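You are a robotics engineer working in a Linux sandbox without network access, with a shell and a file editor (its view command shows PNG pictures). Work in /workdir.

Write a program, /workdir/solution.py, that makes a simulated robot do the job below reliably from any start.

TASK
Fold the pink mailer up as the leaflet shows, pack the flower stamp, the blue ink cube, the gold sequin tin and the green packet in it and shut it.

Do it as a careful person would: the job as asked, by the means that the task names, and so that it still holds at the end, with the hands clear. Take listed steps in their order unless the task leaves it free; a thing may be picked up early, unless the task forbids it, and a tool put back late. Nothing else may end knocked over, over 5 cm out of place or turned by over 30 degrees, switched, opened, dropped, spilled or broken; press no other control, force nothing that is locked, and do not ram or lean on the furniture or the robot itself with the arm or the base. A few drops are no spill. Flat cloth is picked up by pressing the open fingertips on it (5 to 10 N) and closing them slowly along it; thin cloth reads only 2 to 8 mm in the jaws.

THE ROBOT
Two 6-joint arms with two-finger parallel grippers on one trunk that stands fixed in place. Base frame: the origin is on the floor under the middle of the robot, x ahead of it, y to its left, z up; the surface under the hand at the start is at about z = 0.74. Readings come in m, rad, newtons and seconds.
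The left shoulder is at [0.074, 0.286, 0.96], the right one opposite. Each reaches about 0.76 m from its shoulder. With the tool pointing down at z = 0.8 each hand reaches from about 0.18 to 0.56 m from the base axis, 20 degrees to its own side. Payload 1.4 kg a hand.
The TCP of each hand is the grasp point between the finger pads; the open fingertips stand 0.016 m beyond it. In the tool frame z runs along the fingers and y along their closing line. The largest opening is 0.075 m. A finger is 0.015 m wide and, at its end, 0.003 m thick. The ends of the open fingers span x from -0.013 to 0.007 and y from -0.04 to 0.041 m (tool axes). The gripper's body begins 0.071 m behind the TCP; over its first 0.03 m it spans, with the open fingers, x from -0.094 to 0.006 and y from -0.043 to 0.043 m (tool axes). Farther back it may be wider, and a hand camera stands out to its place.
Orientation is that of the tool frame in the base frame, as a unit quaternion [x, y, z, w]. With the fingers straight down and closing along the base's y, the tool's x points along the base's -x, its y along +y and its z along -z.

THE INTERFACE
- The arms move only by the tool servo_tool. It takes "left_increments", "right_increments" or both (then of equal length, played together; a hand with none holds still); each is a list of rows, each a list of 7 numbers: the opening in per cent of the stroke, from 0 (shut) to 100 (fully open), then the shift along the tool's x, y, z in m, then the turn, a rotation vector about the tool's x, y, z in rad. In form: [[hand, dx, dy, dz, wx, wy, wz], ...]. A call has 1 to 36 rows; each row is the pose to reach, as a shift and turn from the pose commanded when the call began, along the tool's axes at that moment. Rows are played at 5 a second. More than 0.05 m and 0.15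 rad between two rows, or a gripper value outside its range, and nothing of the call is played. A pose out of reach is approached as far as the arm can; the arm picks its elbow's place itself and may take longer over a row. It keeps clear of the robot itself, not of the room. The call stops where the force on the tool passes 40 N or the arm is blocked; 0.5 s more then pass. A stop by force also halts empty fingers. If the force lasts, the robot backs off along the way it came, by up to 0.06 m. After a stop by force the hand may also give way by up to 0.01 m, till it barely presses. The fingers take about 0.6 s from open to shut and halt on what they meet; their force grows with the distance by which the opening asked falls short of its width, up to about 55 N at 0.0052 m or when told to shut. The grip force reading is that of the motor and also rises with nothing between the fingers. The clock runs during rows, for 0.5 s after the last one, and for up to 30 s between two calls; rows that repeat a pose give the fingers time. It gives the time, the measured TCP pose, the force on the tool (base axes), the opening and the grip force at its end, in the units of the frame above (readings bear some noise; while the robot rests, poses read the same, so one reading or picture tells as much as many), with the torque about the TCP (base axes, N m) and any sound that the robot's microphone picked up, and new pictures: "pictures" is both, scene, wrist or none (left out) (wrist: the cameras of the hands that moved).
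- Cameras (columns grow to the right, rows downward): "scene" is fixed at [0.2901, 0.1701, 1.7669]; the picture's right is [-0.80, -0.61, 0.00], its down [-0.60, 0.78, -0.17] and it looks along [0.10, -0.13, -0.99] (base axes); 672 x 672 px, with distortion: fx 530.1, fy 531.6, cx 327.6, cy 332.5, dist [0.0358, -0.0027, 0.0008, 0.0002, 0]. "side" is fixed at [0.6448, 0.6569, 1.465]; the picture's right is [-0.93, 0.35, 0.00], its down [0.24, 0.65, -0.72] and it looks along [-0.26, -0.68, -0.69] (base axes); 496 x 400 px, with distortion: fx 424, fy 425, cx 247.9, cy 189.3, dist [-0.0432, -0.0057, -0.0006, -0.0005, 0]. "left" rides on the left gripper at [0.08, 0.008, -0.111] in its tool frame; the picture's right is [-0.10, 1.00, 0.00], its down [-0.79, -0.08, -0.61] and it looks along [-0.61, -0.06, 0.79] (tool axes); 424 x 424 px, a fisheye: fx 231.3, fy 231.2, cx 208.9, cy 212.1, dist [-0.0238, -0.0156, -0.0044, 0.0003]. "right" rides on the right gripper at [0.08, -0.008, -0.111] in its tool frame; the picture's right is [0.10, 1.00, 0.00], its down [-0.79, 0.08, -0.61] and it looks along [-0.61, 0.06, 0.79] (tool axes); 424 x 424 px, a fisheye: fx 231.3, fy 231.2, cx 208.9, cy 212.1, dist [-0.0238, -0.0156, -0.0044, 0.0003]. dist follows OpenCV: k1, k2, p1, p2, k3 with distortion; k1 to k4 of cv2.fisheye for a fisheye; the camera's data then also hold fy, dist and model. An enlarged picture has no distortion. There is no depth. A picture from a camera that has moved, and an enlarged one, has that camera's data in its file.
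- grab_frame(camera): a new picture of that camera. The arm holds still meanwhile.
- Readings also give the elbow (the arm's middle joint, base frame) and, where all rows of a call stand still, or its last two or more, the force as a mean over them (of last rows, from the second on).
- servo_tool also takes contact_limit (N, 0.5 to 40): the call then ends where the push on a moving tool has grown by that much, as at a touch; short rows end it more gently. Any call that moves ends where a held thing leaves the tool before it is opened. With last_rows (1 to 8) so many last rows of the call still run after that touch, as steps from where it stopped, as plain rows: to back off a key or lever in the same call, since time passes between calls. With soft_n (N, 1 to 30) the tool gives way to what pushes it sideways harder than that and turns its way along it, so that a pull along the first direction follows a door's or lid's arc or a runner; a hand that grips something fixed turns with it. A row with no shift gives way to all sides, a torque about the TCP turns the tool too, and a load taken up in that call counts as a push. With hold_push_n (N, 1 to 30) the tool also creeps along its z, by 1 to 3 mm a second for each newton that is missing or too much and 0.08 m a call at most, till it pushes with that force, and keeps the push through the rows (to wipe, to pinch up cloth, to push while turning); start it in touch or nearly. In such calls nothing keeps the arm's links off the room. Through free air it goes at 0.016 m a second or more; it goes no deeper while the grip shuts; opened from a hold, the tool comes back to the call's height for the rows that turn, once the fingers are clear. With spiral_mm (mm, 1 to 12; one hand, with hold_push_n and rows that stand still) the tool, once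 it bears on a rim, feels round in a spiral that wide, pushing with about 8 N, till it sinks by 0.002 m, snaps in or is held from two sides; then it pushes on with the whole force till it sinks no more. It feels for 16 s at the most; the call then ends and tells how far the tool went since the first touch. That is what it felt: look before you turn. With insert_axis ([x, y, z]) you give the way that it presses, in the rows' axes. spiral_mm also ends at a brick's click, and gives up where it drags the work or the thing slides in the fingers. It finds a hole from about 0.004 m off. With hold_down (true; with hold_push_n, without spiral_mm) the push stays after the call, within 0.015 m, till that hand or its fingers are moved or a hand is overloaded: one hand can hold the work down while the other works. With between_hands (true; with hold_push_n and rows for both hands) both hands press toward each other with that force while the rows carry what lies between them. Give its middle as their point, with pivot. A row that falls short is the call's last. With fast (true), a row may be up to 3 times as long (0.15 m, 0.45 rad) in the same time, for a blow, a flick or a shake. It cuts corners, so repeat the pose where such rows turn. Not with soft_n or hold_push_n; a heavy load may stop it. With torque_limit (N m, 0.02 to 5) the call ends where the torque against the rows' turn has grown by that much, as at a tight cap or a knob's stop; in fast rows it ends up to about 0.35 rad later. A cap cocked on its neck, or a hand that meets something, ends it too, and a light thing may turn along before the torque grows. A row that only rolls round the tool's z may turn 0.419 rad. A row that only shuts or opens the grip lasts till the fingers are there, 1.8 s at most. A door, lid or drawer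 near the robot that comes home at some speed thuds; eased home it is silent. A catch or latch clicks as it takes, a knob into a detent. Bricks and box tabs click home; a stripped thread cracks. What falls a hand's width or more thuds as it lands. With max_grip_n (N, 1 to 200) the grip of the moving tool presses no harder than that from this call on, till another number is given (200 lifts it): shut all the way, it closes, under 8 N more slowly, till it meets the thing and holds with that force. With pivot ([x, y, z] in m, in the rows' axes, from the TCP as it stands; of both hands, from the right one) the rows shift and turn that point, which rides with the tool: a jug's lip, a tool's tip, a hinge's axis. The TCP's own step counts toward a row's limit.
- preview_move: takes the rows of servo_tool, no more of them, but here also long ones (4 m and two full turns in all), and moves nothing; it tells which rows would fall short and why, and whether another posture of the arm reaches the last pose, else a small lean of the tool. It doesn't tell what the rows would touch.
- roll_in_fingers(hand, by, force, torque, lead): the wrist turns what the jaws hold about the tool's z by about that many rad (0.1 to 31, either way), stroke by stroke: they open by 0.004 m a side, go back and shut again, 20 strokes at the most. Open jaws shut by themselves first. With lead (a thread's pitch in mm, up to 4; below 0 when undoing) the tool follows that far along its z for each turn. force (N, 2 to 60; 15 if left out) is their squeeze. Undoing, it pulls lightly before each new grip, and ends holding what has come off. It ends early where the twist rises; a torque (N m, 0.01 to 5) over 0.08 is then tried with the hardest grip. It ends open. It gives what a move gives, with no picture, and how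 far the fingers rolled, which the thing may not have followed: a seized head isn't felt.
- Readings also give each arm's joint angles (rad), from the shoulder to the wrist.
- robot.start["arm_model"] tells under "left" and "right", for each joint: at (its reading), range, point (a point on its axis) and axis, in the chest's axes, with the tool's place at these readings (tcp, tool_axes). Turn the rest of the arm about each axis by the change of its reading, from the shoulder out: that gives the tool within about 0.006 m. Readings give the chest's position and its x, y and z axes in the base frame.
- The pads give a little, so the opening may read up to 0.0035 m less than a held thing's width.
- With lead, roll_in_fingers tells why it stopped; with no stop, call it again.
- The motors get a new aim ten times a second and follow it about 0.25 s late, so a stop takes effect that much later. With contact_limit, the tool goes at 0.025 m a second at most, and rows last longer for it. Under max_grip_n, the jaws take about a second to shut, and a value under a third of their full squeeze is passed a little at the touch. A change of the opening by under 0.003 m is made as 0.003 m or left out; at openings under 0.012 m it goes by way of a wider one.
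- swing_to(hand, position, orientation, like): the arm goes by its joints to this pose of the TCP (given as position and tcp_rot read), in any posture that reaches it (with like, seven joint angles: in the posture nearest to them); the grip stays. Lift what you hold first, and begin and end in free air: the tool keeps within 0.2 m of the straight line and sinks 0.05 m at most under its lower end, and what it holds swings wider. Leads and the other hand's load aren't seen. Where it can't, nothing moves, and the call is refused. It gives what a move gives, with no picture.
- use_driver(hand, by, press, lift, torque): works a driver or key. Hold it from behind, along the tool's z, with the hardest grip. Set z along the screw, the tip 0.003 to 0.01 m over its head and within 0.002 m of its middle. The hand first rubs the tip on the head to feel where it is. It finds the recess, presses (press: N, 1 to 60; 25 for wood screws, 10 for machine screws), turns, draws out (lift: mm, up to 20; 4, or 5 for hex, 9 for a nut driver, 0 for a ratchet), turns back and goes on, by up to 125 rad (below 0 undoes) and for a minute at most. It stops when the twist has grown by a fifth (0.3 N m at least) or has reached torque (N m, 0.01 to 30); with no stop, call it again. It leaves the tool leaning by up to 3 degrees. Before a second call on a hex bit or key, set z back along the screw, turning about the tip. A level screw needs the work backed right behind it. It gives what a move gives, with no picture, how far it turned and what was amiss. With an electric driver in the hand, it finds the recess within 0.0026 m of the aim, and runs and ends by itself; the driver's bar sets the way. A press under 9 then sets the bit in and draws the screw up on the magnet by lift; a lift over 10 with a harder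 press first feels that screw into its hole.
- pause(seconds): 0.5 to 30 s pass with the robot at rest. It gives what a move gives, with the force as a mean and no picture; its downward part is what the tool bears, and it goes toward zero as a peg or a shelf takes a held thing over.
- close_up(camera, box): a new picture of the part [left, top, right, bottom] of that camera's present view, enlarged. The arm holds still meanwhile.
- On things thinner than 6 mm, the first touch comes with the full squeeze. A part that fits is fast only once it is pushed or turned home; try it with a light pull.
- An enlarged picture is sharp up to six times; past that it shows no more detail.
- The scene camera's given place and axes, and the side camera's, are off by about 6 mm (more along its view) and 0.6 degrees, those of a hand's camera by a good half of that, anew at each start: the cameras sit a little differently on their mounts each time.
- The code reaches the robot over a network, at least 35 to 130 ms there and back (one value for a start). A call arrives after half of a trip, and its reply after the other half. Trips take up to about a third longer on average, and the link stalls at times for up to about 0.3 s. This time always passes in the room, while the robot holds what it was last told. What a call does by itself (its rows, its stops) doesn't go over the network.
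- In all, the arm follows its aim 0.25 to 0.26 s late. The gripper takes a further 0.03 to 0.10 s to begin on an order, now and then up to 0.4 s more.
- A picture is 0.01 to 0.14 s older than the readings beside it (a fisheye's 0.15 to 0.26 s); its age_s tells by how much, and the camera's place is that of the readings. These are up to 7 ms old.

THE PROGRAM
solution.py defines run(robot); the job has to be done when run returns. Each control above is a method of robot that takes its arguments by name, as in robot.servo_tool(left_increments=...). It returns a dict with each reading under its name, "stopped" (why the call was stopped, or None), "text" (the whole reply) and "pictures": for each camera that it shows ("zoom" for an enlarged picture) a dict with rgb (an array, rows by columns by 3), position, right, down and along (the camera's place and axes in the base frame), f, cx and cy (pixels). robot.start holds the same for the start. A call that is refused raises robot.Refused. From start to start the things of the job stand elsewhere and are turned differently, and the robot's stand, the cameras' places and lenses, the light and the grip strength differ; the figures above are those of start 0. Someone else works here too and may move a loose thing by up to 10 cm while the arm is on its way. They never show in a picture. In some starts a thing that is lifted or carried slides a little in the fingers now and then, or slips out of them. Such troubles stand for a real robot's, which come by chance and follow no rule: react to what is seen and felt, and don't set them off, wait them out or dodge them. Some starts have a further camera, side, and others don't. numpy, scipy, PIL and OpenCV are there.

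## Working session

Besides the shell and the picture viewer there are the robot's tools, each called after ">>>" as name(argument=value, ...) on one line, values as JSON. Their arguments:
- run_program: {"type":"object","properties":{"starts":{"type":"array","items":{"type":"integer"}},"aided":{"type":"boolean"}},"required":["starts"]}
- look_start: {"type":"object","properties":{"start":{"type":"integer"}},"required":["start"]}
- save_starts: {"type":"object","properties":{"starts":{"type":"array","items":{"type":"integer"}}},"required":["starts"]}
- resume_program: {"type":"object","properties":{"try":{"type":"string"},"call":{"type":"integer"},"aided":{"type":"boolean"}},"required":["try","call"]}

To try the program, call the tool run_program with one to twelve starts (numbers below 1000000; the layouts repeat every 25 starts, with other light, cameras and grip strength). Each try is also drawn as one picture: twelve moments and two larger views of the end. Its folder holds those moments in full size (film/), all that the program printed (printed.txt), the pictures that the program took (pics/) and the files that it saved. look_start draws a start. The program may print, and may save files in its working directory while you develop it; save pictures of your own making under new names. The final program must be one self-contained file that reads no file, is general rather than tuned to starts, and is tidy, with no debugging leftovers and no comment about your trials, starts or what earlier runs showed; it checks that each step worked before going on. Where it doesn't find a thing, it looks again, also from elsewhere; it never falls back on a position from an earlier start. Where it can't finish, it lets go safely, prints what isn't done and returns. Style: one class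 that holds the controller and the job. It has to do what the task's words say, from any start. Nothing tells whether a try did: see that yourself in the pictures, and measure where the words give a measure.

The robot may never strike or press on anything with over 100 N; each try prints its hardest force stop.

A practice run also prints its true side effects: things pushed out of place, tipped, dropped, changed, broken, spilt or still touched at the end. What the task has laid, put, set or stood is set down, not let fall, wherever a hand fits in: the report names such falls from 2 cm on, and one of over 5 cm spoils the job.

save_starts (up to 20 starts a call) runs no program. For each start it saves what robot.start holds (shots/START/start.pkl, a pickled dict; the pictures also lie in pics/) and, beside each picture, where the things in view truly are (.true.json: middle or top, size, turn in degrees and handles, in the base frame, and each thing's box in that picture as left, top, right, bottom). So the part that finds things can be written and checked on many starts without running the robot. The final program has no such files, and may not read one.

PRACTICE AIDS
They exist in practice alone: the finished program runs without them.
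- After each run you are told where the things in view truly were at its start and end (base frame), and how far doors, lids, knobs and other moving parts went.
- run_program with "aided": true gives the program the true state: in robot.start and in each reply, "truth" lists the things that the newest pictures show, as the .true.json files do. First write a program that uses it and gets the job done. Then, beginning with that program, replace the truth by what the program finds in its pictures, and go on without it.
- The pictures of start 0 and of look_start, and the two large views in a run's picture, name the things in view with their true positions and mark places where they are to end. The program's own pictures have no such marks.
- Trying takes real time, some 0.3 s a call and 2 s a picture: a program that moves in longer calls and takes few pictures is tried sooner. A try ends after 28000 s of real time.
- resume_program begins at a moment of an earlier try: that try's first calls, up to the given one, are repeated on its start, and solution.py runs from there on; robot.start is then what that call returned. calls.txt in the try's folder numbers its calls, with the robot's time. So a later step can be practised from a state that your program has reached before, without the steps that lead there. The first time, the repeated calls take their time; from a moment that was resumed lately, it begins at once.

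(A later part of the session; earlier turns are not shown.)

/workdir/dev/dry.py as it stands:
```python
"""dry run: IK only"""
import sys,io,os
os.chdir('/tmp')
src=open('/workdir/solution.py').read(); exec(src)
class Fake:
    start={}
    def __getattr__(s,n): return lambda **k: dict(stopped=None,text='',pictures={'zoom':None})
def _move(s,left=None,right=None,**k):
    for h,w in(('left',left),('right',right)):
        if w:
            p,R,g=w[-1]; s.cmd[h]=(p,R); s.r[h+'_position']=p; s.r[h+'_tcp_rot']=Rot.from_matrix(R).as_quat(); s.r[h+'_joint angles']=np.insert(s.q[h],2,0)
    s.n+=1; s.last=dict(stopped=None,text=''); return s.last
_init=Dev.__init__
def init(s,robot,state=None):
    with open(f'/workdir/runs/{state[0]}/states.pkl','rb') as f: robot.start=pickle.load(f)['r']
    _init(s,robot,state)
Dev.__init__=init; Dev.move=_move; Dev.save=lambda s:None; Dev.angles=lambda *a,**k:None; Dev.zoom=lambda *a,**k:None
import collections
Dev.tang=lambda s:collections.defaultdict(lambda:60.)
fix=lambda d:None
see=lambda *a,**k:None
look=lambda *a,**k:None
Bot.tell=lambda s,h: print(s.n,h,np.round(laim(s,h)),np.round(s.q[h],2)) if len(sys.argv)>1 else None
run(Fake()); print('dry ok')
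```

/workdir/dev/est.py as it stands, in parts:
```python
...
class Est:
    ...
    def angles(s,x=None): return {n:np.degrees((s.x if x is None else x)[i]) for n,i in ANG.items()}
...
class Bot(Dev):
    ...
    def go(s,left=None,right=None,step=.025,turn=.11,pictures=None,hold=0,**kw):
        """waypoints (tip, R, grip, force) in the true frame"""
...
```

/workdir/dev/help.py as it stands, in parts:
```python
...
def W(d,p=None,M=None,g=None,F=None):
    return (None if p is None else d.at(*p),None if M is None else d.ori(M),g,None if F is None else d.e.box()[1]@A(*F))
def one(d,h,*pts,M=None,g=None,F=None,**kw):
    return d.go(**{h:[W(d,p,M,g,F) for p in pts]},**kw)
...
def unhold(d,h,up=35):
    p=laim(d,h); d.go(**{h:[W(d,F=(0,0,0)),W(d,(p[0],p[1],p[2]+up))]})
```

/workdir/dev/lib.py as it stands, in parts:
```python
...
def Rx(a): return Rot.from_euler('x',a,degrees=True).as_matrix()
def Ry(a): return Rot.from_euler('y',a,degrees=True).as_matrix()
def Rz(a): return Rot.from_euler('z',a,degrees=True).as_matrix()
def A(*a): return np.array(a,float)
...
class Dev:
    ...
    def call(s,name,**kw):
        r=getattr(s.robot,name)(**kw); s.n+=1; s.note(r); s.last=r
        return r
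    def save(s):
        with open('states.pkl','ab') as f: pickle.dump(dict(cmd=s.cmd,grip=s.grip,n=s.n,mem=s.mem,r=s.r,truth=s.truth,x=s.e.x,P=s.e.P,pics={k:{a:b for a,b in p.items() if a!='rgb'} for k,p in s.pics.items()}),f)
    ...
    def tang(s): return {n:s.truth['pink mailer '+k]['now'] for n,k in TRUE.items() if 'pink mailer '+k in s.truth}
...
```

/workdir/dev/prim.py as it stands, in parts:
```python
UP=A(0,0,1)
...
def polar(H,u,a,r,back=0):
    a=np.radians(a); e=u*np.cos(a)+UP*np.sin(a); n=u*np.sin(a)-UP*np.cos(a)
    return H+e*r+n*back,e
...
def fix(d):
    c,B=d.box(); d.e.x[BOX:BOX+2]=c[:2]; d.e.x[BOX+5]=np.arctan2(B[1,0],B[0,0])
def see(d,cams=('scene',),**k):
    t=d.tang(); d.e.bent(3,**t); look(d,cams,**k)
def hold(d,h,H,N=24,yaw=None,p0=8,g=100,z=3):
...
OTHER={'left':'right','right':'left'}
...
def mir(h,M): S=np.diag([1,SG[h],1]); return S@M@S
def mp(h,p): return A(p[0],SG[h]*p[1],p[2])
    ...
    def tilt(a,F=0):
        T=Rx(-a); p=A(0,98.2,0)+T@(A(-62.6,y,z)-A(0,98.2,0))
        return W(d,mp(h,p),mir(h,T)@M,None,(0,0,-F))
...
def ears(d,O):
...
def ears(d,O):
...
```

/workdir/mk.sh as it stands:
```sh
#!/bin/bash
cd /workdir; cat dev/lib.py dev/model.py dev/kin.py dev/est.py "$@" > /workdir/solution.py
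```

```bash
cd /workdir; cat >> dev/prim.py <<'EOF'
def ear(d,h,end,O,wait=5,r=44,u=30):
    d.off[h]=A(0,0,.016); wall=d.tang()['back' if end>0 else 'front']
    def w(a,out=0,up=0,F=0):
        th=wall-np.interp(a,(90,150),(0,12)); E=A(end*np.cos(np.radians(th)),0,np.sin(np.radians(th))); V=A(-end*E[2],0,end*E[0])
        c,s=np.cos(np.radians(a)),np.sin(np.radians(a)); n=Y*s-V*c
        p=A(end*61.5,94.8+out,1.5)+E*u+r*(Y*c+V*s)+n*6; p[2]=max(p[2],24 if end>0 else 34)+up
        M=Rx(-np.interp(a,(60,100,135),(50,25,8)))@Ry(-np.interp(a,(0,60,100,135),(15,45,45,39))) if end>0 else Rx(-12)@Ry(-np.interp(a,(60,120),(25,12)))
        return W(d,mp(h,p),mir(h,M),0,mp(h,-n*F))
    a0=-35 if end>0 else -50; top=148 if end>0 else 142
    d.go(**{h:[w(a0,70 if end>0 else 20,75),w(a0,45 if end>0 else 10,10),w(a0)]})
    d.go(**{h:[w(a,F=1) for a in np.linspace(a0,90,9)[1:]]},step=.015,pictures='wrist'); d.angles(O)
    d.go(**{h:[w(a,F=1.3) for a in np.linspace(90,top,6)[1:]]},step=.015,pictures='wrist',hold=1); d.angles(O)
    d.call('pause',seconds=wait)
    d.go(**{h:[w(a) for a in np.linspace(top,70,6)[1:]]+[w(70,15,10),w(70,25,75)]},pictures='both'); d.angles(O)
def grab_ear(d,h,O,wall):
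    d.off[h]=A(0,0,.016)
    def w(th,gap=0,tilt=0,F=0,back=0):
        M=Ry(-45+(90-th)*.6); p=A(61.5,94.8,1.5)+Ry(90-th)@A(-34,0,30)+M@UP*back; T=Rx(-tilt); e=A(0,98.2,0)
        return W(d,mp(h,e+T@(p-e)),mir(h,T@M),gap/.75,(0,0,-F))
    d.go(**{h:[w(wall,40,back=75)]}); d.go(**{h:[w(wall,40)]},step=.015)
    d.go(**{h:[w(wall,10),w(wall,0)]},hold=4,max_grip_n=35); d.go(**{h:[w(88)]},pictures='both',turn=.06); d.angles(O)
    return w
def rise(d,h,O,tilt,x=-8,pitch=24):
    o=OTHER[h]; d.off[h]=A(0,0,.016)
    def w(y,z,lean,gap=0,pitch=pitch):
        M=Rx(-lean)@Ry(-pitch); return W(d,mp(h,A(x,y,z)+M@Y*gap/2),mir(h,M),gap/.75)
    d.go(**{h:[w(255,90,42,0,10),w(255,12,42,0,10)]}); d.go(**{o:[tilt(7)]},pictures='both',turn=.06); d.angles(O)
    d.go(**{h:[w(214,9,42,0,10)]},step=.01,pictures='wrist'); d.go(**{o:[tilt(0),tilt(0,8)]},turn=.04,pictures='wrist'); d.angles(O)
    def up(a): t=a/90; p,_=polar(A(0,98.2,1.5),Y,a,116-2*t,4*t); return w(p[1],p[2],42,0,10+(pitch-10)*min(1,1.5*t))
    d.go(**{h:[up(a) for a in np.linspace(4,50,6)[1:]]},step=.012,pictures='wrist'); d.angles(O)
    d.go(**{h:[up(a) for a in np.linspace(50,90,6)[1:]]},step=.012,pictures='both'); d.angles(O)
def roll(d,h,O,x=-8,pitch=24,r=44):
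    def w(y,z,lean,gap=0,pitch=pitch):
        M=Rx(-lean)@Ry(-pitch); return W(d,mp(h,A(x,y,z)+M@Y*gap/2),mir(h,M),gap/.75)
    def roll(a):
        t=np.radians(min(90,a*.65)); c=A(0,98.2-6.8*np.sin(t),64.6+6.8*np.cos(t))
        p,_=polar(c,Y,90+a,r,np.interp(a,(0,90,180),(4,2.5,1.5))); lean=np.interp(a,(0,70,110,160),(42,20,15,0))
        gap=np.interp(a,(10,70),(0,70)) if a<95 else (np.interp(a,(95,130,170),(114,102,99.7))-p[1])/np.cos(np.radians(lean))
        return w(p[1],p[2],lean,gap)
    for lo,hi in((0,50),(50,90),(90,130),(130,165)):
        d.go(**{h:[roll(a) for a in np.linspace(lo,hi,6)[1:]]},step=.008,pictures='wrist'); d.angles(O)
    d.go(**{h:[w(94.8-g/2,24,0,g) for g in(16,13,10,7)]},hold=3,pictures='both'); d.angles(O); print(d.r[h+'_grasp_force'])
    d.go(**{h:[w(94.8-15,24,0,30),w(94.8-15,24,0,30),w(94.8-15,100,0,30)]},pictures='both'); d.angles(O)
EOF
cat > dev/e38.py <<'EOF'
def run(robot):
    d=Bot(robot,('055_start12',79))
    ears(d,'front back wingL wingR fearL bearL fearR bearR')
    O='front back lid wingL fearL bearL outerL topL innerL'
    fix(d); see(d,('left','right','scene'))
    w=grab_ear(d,'right',O,d.tang()['back'])
    d.off['left']=A(0,0,.016); one(d,'left',(15,150,140),(15,126,135),M=Rx(-42)@Ry(-15),g=0); one(d,'left',(88,126,135),pictures='wrist'); d.angles(O); one(d,'left',(30,130,135),(0,200,130),pictures='both'); d.angles(O)
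    fix(d)
    rise(d,'left',O,lambda a,F=0:w(90,0,a,F)); roll(d,'left',O); d.save()
EOF
./mk.sh dev/help.py dev/prim.py dev/e38.py;  python3 dev/dry.py | tail -8
```

```text
   posture right 0
   posture left 0
15.3
dry ok
```

>>> resume_program(try="055_start12", call=79, aided=true)

```text
start 12: the program ran to its end; ended at 314 s after 55 calls; force stops 0; side effects: swap box right back ear is still touched; picture: runs/057_start12/film.png
truly, at the start (base frame, m): pink mailer middle [0.445, 0.045, 0.741], turned -89.0 degrees; flower stamp middle [0.395, -0.292, 0.757], turned -95.0 degrees; pink mailer inside top [0.449, 0.045, 0.743], turned -89.0 degrees; blue ink cube middle [0.467, -0.305, 0.757], turned -109.0 degrees; gold sequin tin middle [0.54, -0.319, 0.757], turned -101.0 degrees; green packet middle [0.611, -0.332, 0.757], turned -97.0 degrees; pink mailer front wall middle [0.353, 0.043, 0.741], turned to 0.0 degrees (shut 90.0, open 0.0); pink mailer right front ear middle [0.357, -0.08, 0.741], turned to -0.0 degrees (shut 90.0, open 0.0); pink mailer left front ear middle [0.351, 0.165, 0.741], turned to -0.0 degrees (shut 90.0, open 0.0); pink mailer right outer wall middle [0.449, -0.085, 0.741], turned to 0.0 degrees (shut 90.0, open 0.0); pink mailer left outer wall middle [0.442, 0.175, 0.741], turned to 0.0 degrees (shut 90.0, open 0.0); swap goods board middle [0.503, -0.312, 0.744], turned -101.0 degrees; pink mailer right inner wall middle [0.45, -0.154, 0.741], turned to 0.0 degrees (shut 90.0, open 0.0); pink mailer right wall top middle [0.449, -0.12, 0.741], turned to 0.0 degrees (shut 90.0, open 0.0); pink mailer left wall top middle [0.441, 0.21, 0.741], turned to 0.0 degrees (shut 90.0, open 0.0);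 pink mailer left inner wall middle [0.441, 0.244, 0.741], turned to 0.0 degrees (shut 90.0, open 0.0)
truly, at the end (base frame, m): pink mailer middle [0.441, 0.125, 0.742], turned -82.0 degrees; flower stamp middle [0.395, -0.292, 0.757], turned -95.0 degrees; pink mailer inside top [0.445, 0.126, 0.743], turned -82.0 degrees; blue ink cube middle [0.467, -0.305, 0.757], turned -109.0 degrees; gold sequin tin middle [0.54, -0.319, 0.757], turned -101.0 degrees; green packet middle [0.611, -0.332, 0.757], turned -97.0 degrees; pink mailer right back ear middle [0.492, 0.036, 0.775], turned to 89.3 degrees (shut 90.0, open 0.0); pink mailer right outer wall middle [0.459, -0.004, 0.742], turned to 0.9 degrees (shut 90.0, open 0.0); pink mailer right wall top middle [0.463, -0.038, 0.743], turned to 1.1 degrees (shut 90.0, open 0.0); pink mailer right front ear middle [0.392, -0.005, 0.772], turned to 9.8 degrees (shut 90.0, open 0.0); pink mailer left lid wing middle [0.499, 0.244, 0.865], turned to 13.2 degrees (shut 90.0, open 0.0); pink mailer right lid wing middle [0.533, 0.026, 0.864], turned to 0.5 degrees (shut 90.0, open 0.0); pink mailer back wall middle [0.507, 0.134, 0.773], turned to 82.2 degrees (shut 90.0, open 0.0); pink mailer right inner wall middle [0.468, -0.072, 0.744], turned to 1.1 degrees (shut 90.0, open 0.0); pink mailer left back ear middle [0.467, 0.226, 0.775], turned to 86.7 degrees (shut 90.0, open 0.0); pink mailer left front ear middle [0.354, 0.237, 0.77], turned to -1.1 degrees (shut 90.0, open 0.0)
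truly, parts that move: pink mailer front wall turns from 90 (shut) to 0 (open) degrees: 0 at the start, 0 to 106.4 on the way, 72 at the end; pink mailer right front ear turns from 90 (shut) to 0 (open) degrees: -0 at the start, -1.2 to 26 on the way, 9.8 at the end; pink mailer left front ear turns from 90 (shut) to 0 (open) degrees: -0 at the start, -1.2 to -0 on the way, -1.1 at the end; pink mailer right outer wall turns from 90 (shut) to 0 (open) degrees: 0 at the start, -5.2 to 5.2 on the way, 0.9 at the end; pink mailer left outer wall turns from 90 (shut) to 0 (open) degrees: 0 at the start, -0.4 to 2.1 on the way, 0.1 at the end; pink mailer right inner wall turns from 90 (shut) to 0 (open) degrees: 0 at the start, 0 to 1.3 on the way, 1.1 at the end; pink mailer right wall top turns from 90 (shut) to 0 (open) degrees: 0 at the start, -0.3 to 3.3 on the way, 1.1 at the end; pink mailer left wall top turns from 90 (shut) to 0 (open) degrees: 0 at the start, -0.4 to 7.5 on the way, -0.4 at the end
.9 l tip=[ -7.9 267.2  32.2] err=[ 0.1 12.2 20.2] rot=0.4 F=[ 0.7  0.3 -0.4] gap=0.0
#124 t=294.1 r tip=[ 32.6 -98.4  33.1] err=[5.1 0.2 1.4] rot=1.3 F=[1.  1.8 1.6] gap=2.2
   ang: front=72.0 back=81.1 lid=0.1* fearL=-1.1* bearL=86.8* outerL=0.0* topL=-0.0 innerL=-0.0 wingL=13.1* | [0.442, 0.128, 0.75] 7.0 5
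#125 t=295.8 l tip=[ -8.9 228.8  26.6] err=[-0.9 14.8 17.6] rot=0.6 F=[ 1.   0.8 -0.8] gap=0.0
#126 t=297.5 r tip=[ 28.9 -95.2  28.8] err=[ 1.4 -0.4 -2.7] rot=1.2 F=[-1.   0.1 12.1] gap=2.2
   ang: front=72.0* back=84.0 lid=0.1* fearL=-1.1* bearL=86.8* outerL=2.1 topL=7.5 innerL=6.7 wingL=13.1* | [0.442, 0.126, 0.745] 7.0 2
#127 t=300.1 l tip=[ -7.3 186.8 106.7] err=[ 0.7 13.1 18.7] rot=0.2 F=[ 1.6  1.  -0.1] gap=0.0
   ang: front=72.0* back=81.9 lid=0.1* fearL=-1.1 bearL=86.8* outerL=2.1* topL=-0.4 innerL=-0.1 wingL=13.1* | [0.441, 0.125, 0.742] 8.0 0
#128 t=302.7 l tip=[ -8.5 114.  135.4] err=[-0.5 11.8 19.9] rot=0.2 F=[ 0.5 -0.1 -0.6] gap=0.0
   ang: front=72.0* back=82.0 lid=0.1* fearL=-1.1 bearL=86.7 outerL=2.1* topL=-0.4* innerL=-0.1* wingL=13.2 | [0.441, 0.125, 0.742] 8.0 0
#129 t=304.5 l tip=[ -8.4  95.4 109.2] err=[-0.4 11.6 18.5] rot=0.2 F=[ 0.6  0.4 -0.2] gap=47.0
   ang: front=72.0* back=82.0 lid=0.1* fearL=-1.1 bearL=86.7 outerL=2.1* topL=-0.4* innerL=-0.1* wingL=13.2 | [0.441, 0.125, 0.742] 8.0 0
#130 t=306.1 l tip=[-8.7 93.7 79.5] err=[-0.6 11.9 19.3] rot=0.2 F=[-0.5  1.7  1.1] gap=69.7
   ang: front=72.0* back=82.1 lid=0.1* fearL=-1.1 bearL=86.7 outerL=0.1 topL=-0.4* innerL=-0.1* wingL=13.2 | [0.441, 0.125, 0.742] 8.0 0
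#131 t=307.7 l tip=[-9.1 90.6 53.6] err=[-1.1 11.4 18.7] rot=0.4 F=[-1.   1.2 -0.1] gap=46.2
   ang: front=72.0* back=82.1 lid=0.1* fearL=-1.1 bearL=86.7 outerL=0.1 topL=-0.4 innerL=-0.1* wingL=13.2* | [0.441, 0.125, 0.742] 8.0 0
#132 t=309.4 l tip=[ -8.6 100.9  41. ] err=[-0.6 11.7 18.5] rot=0.2 F=[-0.5  0.2  0.2] gap=21.3
   ang: front=72.0* back=82.1 lid=0.1* fearL=-1.1 bearL=86.7 outerL=0.1 topL=-0.4 innerL=-0.1* wingL=13.2* | [0.441, 0.125, 0.742] 8.0 0
#133 t=311.6 l tip=[ -8.8 106.4  41.4] err=[-0.8 11.6 17.4] rot=0.1 F=[-1.2 -0.2 -0.6] gap=6.7
   ang: front=72.0* back=82.1 lid=0.1* fearL=-1.1 bearL=86.7 outerL=0.1 topL=-0.4 innerL=-0.1* wingL=13.2* | [0.441, 0.125, 0.742] 8.0 0
0.1
#134 t=313.7 l tip=[ -7.2 106.1 118.7] err=[ 0.8 11.3 18.7] rot=0.2 F=[-0.3 -0.2  0. ] gap=29.7
   ang: front=72.0* back=82.2 lid=0.1* fearL=-1.1 bearL=86.7 outerL=0.1* topL=-0.4* innerL=-0.1* wingL=13.2 | [0.441, 0.125, 0.742] 8.0 0
```

```bash
cd /workdir; grep -E 'ang|gave|STOP' $(ls -d runs/* | tail -1)/printed.txt | head -22| cut -c1-150
```

```text
   ang: front=79.9* back=76.7* fearL=-1.2 bearL=88.9 wingL=13.0 fearR=-1.2 bearR=0.6* wingR=0.6* | [0.406, 0.118, 0.742] 6.0 0
   ang: front=79.9* back=61.7 fearL=-1.2* bearL=148.8 wingL=13.0 fearR=-1.2 bearR=0.6* wingR=0.6* | [0.406, 0.118, 0.742] 6.0 0
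   ang: front=79.9* back=61.7* fearL=-1.2 bearL=87.0 wingL=13.0 fearR=-1.2 bearR=0.6 wingR=0.6* | [0.406, 0.118, 0.742] 6.0 0
   ang: front=79.9* back=61.7* fearL=-1.2 bearL=87.0 wingL=13.0* fearR=-1.2 bearR=0.6 wingR=0.6* | [0.406, 0.118, 0.742] 6.0 0
   ang: front=79.9 back=61.7* fearL=-1.2 bearL=87.0 wingL=13.0* fearR=-1.2 bearR=0.6 wingR=0.6* | [0.406, 0.118, 0.742] 6.0 0
   ang: front=79.9* back=61.7* fearL=-1.2 bearL=87.0 wingL=13.0* fearR=-1.2 bearR=0.6 wingR=0.6* | [0.406, 0.118, 0.742] 6.0 0
   ang: front=79.9* back=61.7* fearL=-1.2 bearL=87.0 wingL=13.0 fearR=-1.2* bearR=0.6 wingR=0.6 | [0.406, 0.118, 0.741] 6.0 0
   ang: front=79.9* back=70.0 fearL=-1.2* bearL=87.0* wingL=13.0* fearR=-1.2 bearR=80.8 wingR=0.5 | [0.4, 0.12, 0.742] 2.0 0
   ang: front=79.6 back=62.8 fearL=-1.2* bearL=87.0* wingL=13.0* fearR=-1.2 bearR=135.5 wingR=0.5 | [0.422, 0.121, 0.742] 8.0 0
   ang: front=79.6* back=62.8* fearL=-1.1 bearL=87.0* wingL=13.0* fearR=-1.1 bearR=78.2 wingR=0.5 | [0.422, 0.121, 0.742] 8.0 0
   ang: front=104.0 back=62.8* fearL=-1.1 bearL=86.9* wingL=13.0* fearR=26.0 bearR=78.1 wingR=0.5* | [0.426, 0.122, 0.744] 9.0 1
   ang: front=106.4 back=62.8* fearL=-1.1 bearL=86.9* wingL=13.0* fearR=9.6 bearR=78.0 wingR=0.5* | [0.426, 0.124, 0.742] 9.0 0
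   ang: front=106.3* back=62.8* fearL=-1.1 bearL=86.8 wingL=13.0* fearR=9.9 bearR=78.0 wingR=0.5* | [0.436, 0.125, 0.742] 11.0 0
   ang: front=80.0 back=62.8* fearL=-1.1 bearL=86.8 wingL=13.0* fearR=9.9 bearR=78.0 wingR=0.5* | [0.436, 0.125, 0.742] 11.0 0
   ang: front=80.0* back=62.8* fearL=-1.1 bearL=86.8 wingL=13.1 fearR=9.9 bearR=78.0* wingR=0.5* | [0.436, 0.125, 0.741] 11.0 0
   ang: front=79.8 back=79.8 lid=0.2 fearL=-1.1* bearL=86.8* outerL=0.0* topL=-0.0* innerL=-0.0 wingL=13.1* | [0.439, 0.126, 0.742] 9.0 0
   ang: front=79.8 back=79.8 lid=0.1 fearL=-1.1* bearL=86.8* outerL=0.0* topL=-0.0* innerL=-0.0* wingL=13.1 | [0.439, 0.126, 0.741] 9.0 0
   ang: front=79.8 back=79.8 lid=0.1 fearL=-1.1* bearL=86.8* outerL=0.0* topL=-0.0* innerL=-0.0* wingL=13.1 | [0.439, 0.126, 0.741] 9.0 0
   ang: front=72.0 back=81.1 lid=0.1* fearL=-1.1* bearL=86.8* outerL=0.0* topL=-0.0 innerL=-0.0 wingL=13.1* | [0.442, 0.128, 0.75] 7.0 5
   ang: front=72.0* back=84.0 lid=0.1* fearL=-1.1* bearL=86.8* outerL=2.1 topL=7.5 innerL=6.7 wingL=13.1* | [0.442, 0.126, 0.745] 7.0 2
   ang: front=72.0* back=81.9 lid=0.1* fearL=-1.1 bearL=86.8* outerL=2.1* topL=-0.4 innerL=-0.1 wingL=13.1* | [0.441, 0.125, 0.742] 8.0 0
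   ang: front=72.0* back=82.0 lid=0.1* fearL=-1.1 bearL=86.7 outerL=2.1* topL=-0.4* innerL=-0.1* wingL=13.2 | [0.441, 0.125, 0.742] 8.0 0
```

```bash
cd /workdir; sed -n 1,24p runs/057_start12/printed.txt | cut -c1-220
```

```text
   look [(539, 365), (425, 292), (409, 317)] [0.4071 0.1175 0.74  ] 5.16
   posture right 0
#80 t=182.1 r tip=[  -0.4 -210.8   10.2] err=[-0.4  1.2 -0.8] rot=0.3 F=[0.6 0.2 0.6] gap=75.0
#81 t=183.7 r tip=[  -2.1 -213.     0.8] err=[-2.  -1.  -2.2] rot=0.3 F=[ 0.9 -1.5 18. ] gap=75.0
#82 t=184.8 r tip=[  -4.3 -213.3   -1.1] err=[-4.3 -1.3 -4.1] rot=0.7 F=[-1.6 -2.4 24.2] gap=75.0
#83 t=189.6 l tip=[ 95.9 127.   20.4] err=[-1.8 -0.4 -3.6] rot=0.3 F=[ 0.6  0.2 -0.8] gap=0.0
#84 t=192.8 l tip=[26.9 99.9 40. ] err=[ 1.3 -0.9 -0.8] rot=0.3 F=[-1.   0.5 -1.3] gap=0.0
   ang: front=79.9* back=76.7* fearL=-1.2 bearL=88.9 wingL=13.0 fearR=-1.2 bearR=0.6* wingR=0.6* | [0.406, 0.118, 0.742] 6.0 0
#85 t=194.8 l tip=[50.4 59.4 39.3] err=[ 2.  -1.3 -1.3] rot=0.8 F=[-1.   1.8  1.3] gap=0.0
   ang: front=79.9* back=61.7 fearL=-1.2* bearL=148.8 wingL=13.0 fearR=-1.2 bearR=0.6* wingR=0.6* | [0.406, 0.118, 0.742] 6.0 0
#87 t=203.5 l tip=[ 29.3 140.9 109.7] err=[-0.8  0.4 -5. ] rot=0.7 F=[ 0.1 -1.6 -1.9] gap=0.0
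   ang: front=79.9* back=61.7* fearL=-1.2 bearL=87.0 wingL=13.0 fearR=-1.2 bearR=0.6 wingR=0.6* | [0.406, 0.118, 0.742] 6.0 0
REACH ["left hand out of reach, approached as far as the arm can: row 9 (row 9: the arm would meet the robot's body; short by 0.012 m and 0.0 rad)"]
#88 t=205.9 l tip=[-103.7  131.    52.7] err=[ 0.  12.5 18.7] rot=0.2 F=[-0.1  0.5  0.4] gap=0.0
#89 t=208.1 l tip=[-23.2 110.7  57.9] err=[ 0.2  9.9 19.2] rot=0.7 F=[-0.4  0.8 -0.4] gap=0.0
   ang: front=79.9* back=61.7* fearL=-1.2 bearL=87.0 wingL=13.0* fearR=-1.2 bearR=0.6 wingR=0.6* | [0.406, 0.118, 0.742] 6.0 0
#90 t=209.9 l tip=[-50.6  75.   57.5] err=[-8.4 11.2 16.8] rot=1.4 F=[-0.3  0.   0.4] gap=0.0
   ang: front=79.9 back=61.7* fearL=-1.2 bearL=87.0 wingL=13.0* fearR=-1.2 bearR=0.6 wingR=0.6* | [0.406, 0.118, 0.742] 6.0 0
#92 t=218.1 l tip=[-28.7 151.7 129.6] err=[-0.7 11.2 16.7] rot=0.2 F=[-0.2 -0.9 -1.2] gap=0.0
   ang: front=79.9* back=61.7* fearL=-1.2 bearL=87.0 wingL=13.0* fearR=-1.2 bearR=0.6 wingR=0.6* | [0.406, 0.118, 0.742] 6.0 0
#93 t=220.2 r tip=[   0.5 -211.1   89.4] err=[ 0.6  1.  -3.6] rot=0.7 F=[ 0.   0.3 -0.8] gap=75.0
#94 t=224.2 l tip=[  0.3 217.2  78.6] err=[ 0.3 12.2 18.6] rot=0.2 F=[-1.2 -0.9 -0.7] gap=75.0
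#94 t=224.2 r tip=[  21.3 -230.5  109. ] err=[ 1.3 -0.5 -1. ] rot=0.2 F=[-0.8 -0.4  0.2] gap=75.0
   ang: front=79.9* back=61.7* fearL=-1.2 bearL=87.0 wingL=13.0 fearR=-1.2* bearR=0.6 wingR=0.6 | [0.406, 0.118, 0.741] 6.0 0
```

```bash
cd /workdir; sed -i "s/if 'out of reach' in r\['text'\]: print('REACH',\(.*\))$/if 'out of reach' in r['text']: raise RuntimeError(\1)/" dev/est.py; grep -n "out of reach" dev/est.py; sed -i 's/Rx(-12)@Ry(-np.interp(a,(60,120),(25,12)))/Rx(-12)@Ry(-14)/; s/24 if end>0 else 34)/24 if end>0 else 36)/' dev/prim.py
cat > dev/e38.py <<'EOF'
def run(robot):
    d=Bot(robot,('057_start12',87)); O='front back wingL wingR fearL bearL fearR bearR'; h='left'
    ear(d,h,-1,O)
    unhold(d,'right',90)
    d.go(left=[W(d,(-20,170,120)),W(d,(0,205,60),Rz(-90)@Ry(-30),100)],right=[W(d,(20,-230,110))],pictures='both'); d.angles(O)
    fix(d); see(d,('left','right','scene'))
    hold(d,'left',(0,212),yaw=-90,p0=30,N=27)
    h='right'
    ear(d,h,1,O); ear(d,h,-1,O)
    one(d,h,(-110,-60,100),(-110,-50,50),g=0); one(d,h,(-68,-50,52),F=(2,0,0),step=.012,pictures='wrist'); d.angles(O); one(d,h,(-100,-50,52),(-100,-70,110),F=(0,0,0),step=.012)
    unhold(d,'left',90); d.go(left=[W(d,(0,212,110))],right=[W(d,(-40,-150,130))],pictures='both'); d.angles(O)
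    O='front back lid wingL fearL bearL outerL topL innerL'
    fix(d); see(d,('left','right','scene'))
    w=grab_ear(d,'right',O,d.tang()['back'])
    d.off['left']=A(0,0,.016); one(d,'left',(15,150,140),(15,126,135),M=Rx(-42)@Ry(-15),g=0); one(d,'left',(88,126,135),pictures='wrist'); d.angles(O); one(d,'left',(30,130,135),(0,200,130),pictures='both'); d.angles(O)
    fix(d)
    rise(d,'left',O,lambda a,F=0:w(90,0,a,F)); roll(d,'left',O); d.save()
EOF
./mk.sh dev/help.py dev/prim.py dev/e38.py;  python3 dev/dry.py | tail -8
```

```text
167:        if 'out of reach' in r['text']: raise RuntimeError([l for l in r['text'].split('\n') if 'reach' in l])
   posture left 0
0.1
dry ok
```

>>> resume_program(try="057_start12", call=87, aided=true)

```text
start 12: the program ran to its end; ended at 311 s after 45 calls; force stops 0; side effects: swap box right back ear is still touched; picture: runs/058_start12/film.png
truly, at the start (base frame, m): pink mailer middle [0.445, 0.045, 0.741], turned -89.0 degrees; flower stamp middle [0.395, -0.292, 0.757], turned -95.0 degrees; pink mailer inside top [0.449, 0.045, 0.743], turned -89.0 degrees; blue ink cube middle [0.467, -0.305, 0.757], turned -109.0 degrees; gold sequin tin middle [0.54, -0.319, 0.757], turned -101.0 degrees; green packet middle [0.611, -0.332, 0.757], turned -97.0 degrees; pink mailer front wall middle [0.353, 0.043, 0.741], turned to 0.0 degrees (shut 90.0, open 0.0); pink mailer right front ear middle [0.357, -0.08, 0.741], turned to -0.0 degrees (shut 90.0, open 0.0); pink mailer left front ear middle [0.351, 0.165, 0.741], turned to -0.0 degrees (shut 90.0, open 0.0); pink mailer right outer wall middle [0.449, -0.085, 0.741], turned to 0.0 degrees (shut 90.0, open 0.0); pink mailer left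 outer wall middle [0.442, 0.175, 0.741], turned to 0.0 degrees (shut 90.0, open 0.0); swap goods board middle [0.503, -0.312, 0.744], turned -101.0 degrees; pink mailer right inner wall middle [0.45, -0.154, 0.741], turned to 0.0 degrees (shut 90.0, open 0.0); pink mailer right wall top middle [0.449, -0.12, 0.741], turned to 0.0 degrees (shut 90.0, open 0.0); pink mailer left wall top middle [0.441, 0.21, 0.741], turned to 0.0 degrees (shut 90.0, open 0.0); pink mailer left inner wall middle [0.441, 0.244, 0.741], turned to 0.0 degrees (shut 90.0, open 0.0)
truly, at the end (base frame, m): pink mailer middle [0.458, 0.123, 0.742], turned -86.0 degrees; flower stamp middle [0.395, -0.292, 0.757], turned -95.0 degrees; pink mailer inside top [0.461, 0.123, 0.743], turned -86.0 degrees; blue ink cube middle [0.467, -0.305, 0.757], turned -109.0 degrees; gold sequin tin middle [0.54, -0.319, 0.757], turned -101.0 degrees; green packet middle [0.611, -0.332, 0.757], turned -97.0 degrees; pink mailer right back ear middle [0.502, 0.032, 0.775], turned to 91.7 degrees (shut 90.0, open 0.0); pink mailer right outer wall middle [0.466, -0.007, 0.742], turned to 0.3 degrees (shut 90.0, open 0.0); pink mailer right wall top middle [0.468, -0.041, 0.742], turned to 1.2 degrees (shut 90.0, open 0.0); pink mailer right front ear middle [0.399, -0.003, 0.771], turned to 0.7 degrees (shut 90.0, open 0.0); pink mailer left back ear middle [0.49, 0.222, 0.775], turned to 86.8 degrees (shut 90.0, open 0.0); pink mailer left front ear middle [0.384, 0.241, 0.771], turned to 1.9 degrees (shut 90.0, open 0.0); pink mailer left lid wing middle [0.525, 0.237, 0.865], turned to 12.9 degrees (shut 90.0, open 0.0); pink mailer right lid wing middle [0.544, 0.018, 0.864], turned to 0.5 degrees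 (shut 90.0, open 0.0); pink mailer back wall middle [0.523, 0.127, 0.773], turned to 82.2 degrees (shut 90.0, open 0.0); pink mailer left outer wall middle [0.449, 0.253, 0.742], turned to 0.0 degrees (shut 90.0, open 0.0)
truly, parts that move: pink mailer front wall turns from 90 (shut) to 0 (open) degrees: 0 at the start, 0 to 116.2 on the way, 79.7 at the end; pink mailer right front ear turns from 90 (shut) to 0 (open) degrees: -0 at the start, -1.2 to 1.9 on the way, 0.7 at the end; pink mailer left front ear turns from 90 (shut) to 0 (open) degrees: -0 at the start, -1.2 to 5.1 on the way, 1.9 at the end; pink mailer right outer wall turns from 90 (shut) to 0 (open) degrees: 0 at the start, 0 to 2.2 on the way, 0.3 at the end; pink mailer left outer wall turns from 90 (shut) to 0 (open) degrees: 0 at the start, -1.2 to 2.4 on the way, 0 at the end; pink mailer right inner wall turns from 90 (shut) to 0 (open) degrees: 0 at the start, 0 to 1.1 on the way, 1 at the end; pink mailer right wall top turns from 90 (shut) to 0 (open) degrees: 0 at the start, -0.3 to 2 on the way, 1.2 at the end; pink mailer left wall top turns from 90 (shut) to 0 (open) degrees: 0 at the start, -0.4 to 56.7 on the way, 32.3 at the end
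] 4.0 0
#121 t=290.4 l tip=[ -8.7 255.9   9.7] err=[-0.7  0.9 -2.3] rot=0.5 F=[-0.5 -0.8  1.3] gap=0.0
#122 t=291.5 r tip=[ 37.4 -99.1  38.8] err=[ 9.9 -0.4  7.1] rot=3.0 F=[2.1 0.4 4.1] gap=2.2
   ang: front=79.9 back=81.2 lid=-1.6* fearL=1.6* bearL=86.8* outerL=0.0* topL=-0.4 innerL=0.4 wingL=9.3* | [0.464, 0.132, 0.752] 0.0 5
#123 t=293.1 l tip=[ -8.  217.    3.3] err=[-0.   3.  -5.7] rot=1.2 F=[ 1.5  3.7 -1.1] gap=0.0
#124 t=294.9 r tip=[ 32.5 -98.6  31.5] err=[ 5.  -3.8  0. ] rot=2.6 F=[-0.9 -3.1 13.2] gap=2.2
   ang: front=79.9* back=85.5 lid=-1.6* fearL=1.6* bearL=86.8* outerL=2.3 topL=6.2 innerL=5.5 wingL=9.3* | [0.464, 0.127, 0.746] 0.0 4
#125 t=297.5 l tip=[ -8.4 178.4  81.2] err=[-0.4  4.7 -6.9] rot=1.6 F=[ 0.7  2.3 -0.9] gap=0.0
   ang: front=79.9* back=92.2 lid=-1.6* fearL=1.9 bearL=86.8* outerL=2.4 topL=56.7 innerL=12.3 wingL=9.3* | [0.46, 0.124, 0.753] 3.0 10
#126 t=300.1 l tip=[ -8.4 103.4 112.1] err=[-0.4  1.2 -3.4] rot=0.2 F=[ 0.4 -0.4 -0.6] gap=0.0
   ang: front=79.9* back=82.0 lid=-1.6* fearL=1.9 bearL=86.8 outerL=2.4* topL=56.7* innerL=12.3* wingL=12.9 | [0.457, 0.123, 0.742] 4.0 0
#127 t=301.9 l tip=[-8.9 83.4 87.2] err=[-0.9 -0.4 -3.5] rot=0.5 F=[-0.9  0.5  0.4] gap=47.0
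   ang: front=79.9* back=82.1 lid=-1.6* fearL=1.9 bearL=86.8 outerL=0.0 topL=56.7* innerL=12.3* wingL=12.9 | [0.458, 0.123, 0.742] 4.0 0
#128 t=303.5 l tip=[-8.6 81.3 57.9] err=[-0.5 -0.5 -2.3] rot=0.1 F=[0.2 0.2 1.3] gap=69.7
   ang: front=79.9* back=82.1 lid=-1.6* fearL=1.9 bearL=86.8 outerL=0.0 topL=32.3 innerL=12.3* wingL=12.9* | [0.458, 0.123, 0.742] 4.0 0
#129 t=305.1 l tip=[-8.7 78.5 33.4] err=[-0.7 -0.7 -1.6] rot=0.3 F=[ 0.3 -0.5 -0.4] gap=46.2
   ang: front=79.7 back=82.1* lid=-1.6* fearL=1.9 bearL=86.8 outerL=0.0 topL=32.3 innerL=12.3* wingL=12.9* | [0.458, 0.123, 0.742] 4.0 0
#130 t=306.7 l tip=[-8.8 88.3 20. ] err=[-0.8 -0.8 -2.5] rot=0.1 F=[-0.1  0.6  0.6] gap=21.3
   ang: front=79.7* back=82.1* lid=-1.6* fearL=1.9 bearL=86.8 outerL=0.0 topL=32.3 innerL=-0.4 wingL=12.9* | [0.458, 0.123, 0.742] 4.0 0
#131 t=309.2 l tip=[-9.6 94.5 19.8] err=[-1.5 -0.2 -4.2] rot=0.3 F=[-0.4  0.  -1. ] gap=7.6
   ang: front=79.7* back=82.1* lid=-1.6* fearL=1.9 bearL=86.8 outerL=0.0 topL=32.3 innerL=-0.4 wingL=12.9* | [0.458, 0.123, 0.742] 4.0 0
0.1
#132 t=311.2 l tip=[-6.8 92.6 94.6] err=[ 1.2 -2.2 -5.4] rot=0.3 F=[ 0.5  0.1 -1.1] gap=29.7
   ang: front=79.7* back=82.2 lid=-1.6* fearL=1.9 bearL=86.8 outerL=0.0 topL=32.3* innerL=-0.4* wingL=12.9 | [0.458, 0.123, 0.742] 4.0 0
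```

```bash
cd /workdir; grep -E 'ang|gave|STOP' $(ls -d runs/* | tail -1)/printed.txt | head -17| cut -c1-150
```

```text
   ang: front=116.2 back=61.7* fearL=5.1 bearL=86.9 wingL=13.0* fearR=-1.2 bearR=0.6* wingR=0.6* | [0.42, 0.121, 0.742] 2.0 0
   ang: front=104.6 back=61.7* fearL=2.7 bearL=86.9 wingL=13.0* fearR=-1.2 bearR=0.6 wingR=0.6* | [0.42, 0.121, 0.742] 2.0 0
   ang: front=104.5* back=61.7* fearL=1.9 bearL=86.9 wingL=13.0* fearR=-1.2 bearR=0.6 wingR=0.6* | [0.422, 0.121, 0.742] 2.0 0
   ang: front=104.5* back=61.7* fearL=1.9 bearL=86.9 wingL=13.0* fearR=-1.2* bearR=0.6 wingR=0.6 | [0.422, 0.121, 0.742] 2.0 0
   ang: front=104.5* back=61.7* fearL=1.9 bearL=86.9* wingL=13.0* fearR=-1.1 bearR=83.6 wingR=0.5 | [0.422, 0.121, 0.743] 2.0 1
   ang: front=104.5* back=58.5 fearL=1.9 bearL=86.9* wingL=13.0* fearR=-1.1* bearR=155.0 wingR=0.5 | [0.422, 0.121, 0.742] 2.0 0
   ang: front=104.5* back=58.5* fearL=1.9 bearL=86.9 wingL=13.0* fearR=-1.1 bearR=90.7 wingR=0.5 | [0.422, 0.121, 0.742] 2.0 0
   ang: front=116.0 back=58.5* fearL=1.6 bearL=86.9* wingL=13.0* fearR=1.9 bearR=90.7 wingR=0.5* | [0.444, 0.122, 0.742] 7.0 0
   ang: front=109.5 back=58.5* fearL=1.6 bearL=86.8 wingL=13.0* fearR=1.4 bearR=90.7 wingR=0.5* | [0.444, 0.122, 0.742] 8.0 0
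   ang: front=109.4* back=58.5* fearL=1.6 bearL=86.8 wingL=13.0* fearR=0.8 bearR=90.6 wingR=0.5* | [0.446, 0.123, 0.742] 8.0 0
   ang: front=80.0 back=58.5* fearL=1.6 bearL=86.8 wingL=13.1* fearR=0.8 bearR=90.6 wingR=0.5* | [0.446, 0.123, 0.742] 8.0 0
   ang: front=80.0* back=58.5* fearL=1.6 bearL=86.8 wingL=13.1 fearR=0.8 bearR=90.6* wingR=0.5* | [0.446, 0.123, 0.742] 8.0 0
   ang: front=79.9 back=78.9 lid=0.5* fearL=1.6* bearL=86.8* outerL=0.0* topL=-0.4 innerL=0.4 wingL=13.1* | [0.448, 0.124, 0.742] 7.0 0
   ang: front=79.9 back=79.0 lid=0.5* fearL=1.6* bearL=86.8 outerL=0.0* topL=-0.4* innerL=0.4* wingL=9.3 | [0.453, 0.129, 0.742] 4.0 0
   ang: front=79.9 back=79.0 lid=-1.6 fearL=1.6* bearL=86.8* outerL=0.0* topL=-0.4* innerL=0.4 wingL=9.3* | [0.453, 0.129, 0.741] 4.0 0
   ang: front=79.9 back=81.2 lid=-1.6* fearL=1.6* bearL=86.8* outerL=0.0* topL=-0.4 innerL=0.4 wingL=9.3* | [0.464, 0.132, 0.752] 0.0 5
   ang: front=79.9* back=85.5 lid=-1.6* fearL=1.6* bearL=86.8* outerL=2.3 topL=6.2 innerL=5.5 wingL=9.3* | [0.464, 0.127, 0.746] 0.0 4
```

```bash
cd /workdir; ls; ls dev; wc -l dev/*.py; cat mk.sh
```

```text
dev
last.sh
mk.sh
mo.py
pics
runs
shots
solution.py
start0
v
dry.py
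e1.py
e10.py
e11.py
e12.py
e13.py
e14.py
e15.py
e16.py
e17.py
e18.py
e19.py
e2.py
e20.py
e21.py
e22.py
e23.py
e24.py
e25.py
e26.py
e27.py
e28.py
e29.py
e3.py
e30.py
e31.py
e32.py
e33.py
e34.py
e35.py
e36.py
e37.py
e38.py
e4.py
e5.py
e6.py
e7.py
e8.py
e9.py
est.py
geo.py
help.py
kin.py
lib.py
model.py
prim.py
probe.py
util.py
   24 dev/dry.py
   14 dev/e1.py
   17 dev/e10.py
   15 dev/e11.py
   18 dev/e12.py
   16 dev/e13.py
   13 dev/e14.py
   15 dev/e15.py
   12 dev/e16.py
   10 dev/e17.py
   15 dev/e18.py
   25 dev/e19.py
   16 dev/e2.py
   23 dev/e20.py
   22 dev/e21.py
    7 dev/e22.py
    5 dev/e23.py
   15 dev/e24.py
   23 dev/e25.py
   16 dev/e26.py
   24 dev/e27.py
   11 dev/e28.py
    8 dev/e29.py
   16 dev/e3.py
   14 dev/e30.py
   12 dev/e31.py
   27 dev/e32.py
   35 dev/e33.py
    3 dev/e34.py
    4 dev/e35.py
    9 dev/e36.py
   10 dev/e37.py
   17 dev/e38.py
   17 dev/e4.py
   17 dev/e5.py
    5 dev/e6.py
   16 dev/e7.py
   10 dev/e8.py
   16 dev/e9.py
  189 dev/est.py
   42 dev/geo.py
   46 dev/help.py
   30 dev/kin.py
   95 dev/lib.py
   84 dev/model.py
  302 dev/prim.py
   15 dev/probe.py
   12 dev/util.py
 1407 total
#!/bin/bash
cd /workdir; cat dev/lib.py dev/model.py dev/kin.py dev/est.py "$@" > /workdir/solution.py
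```

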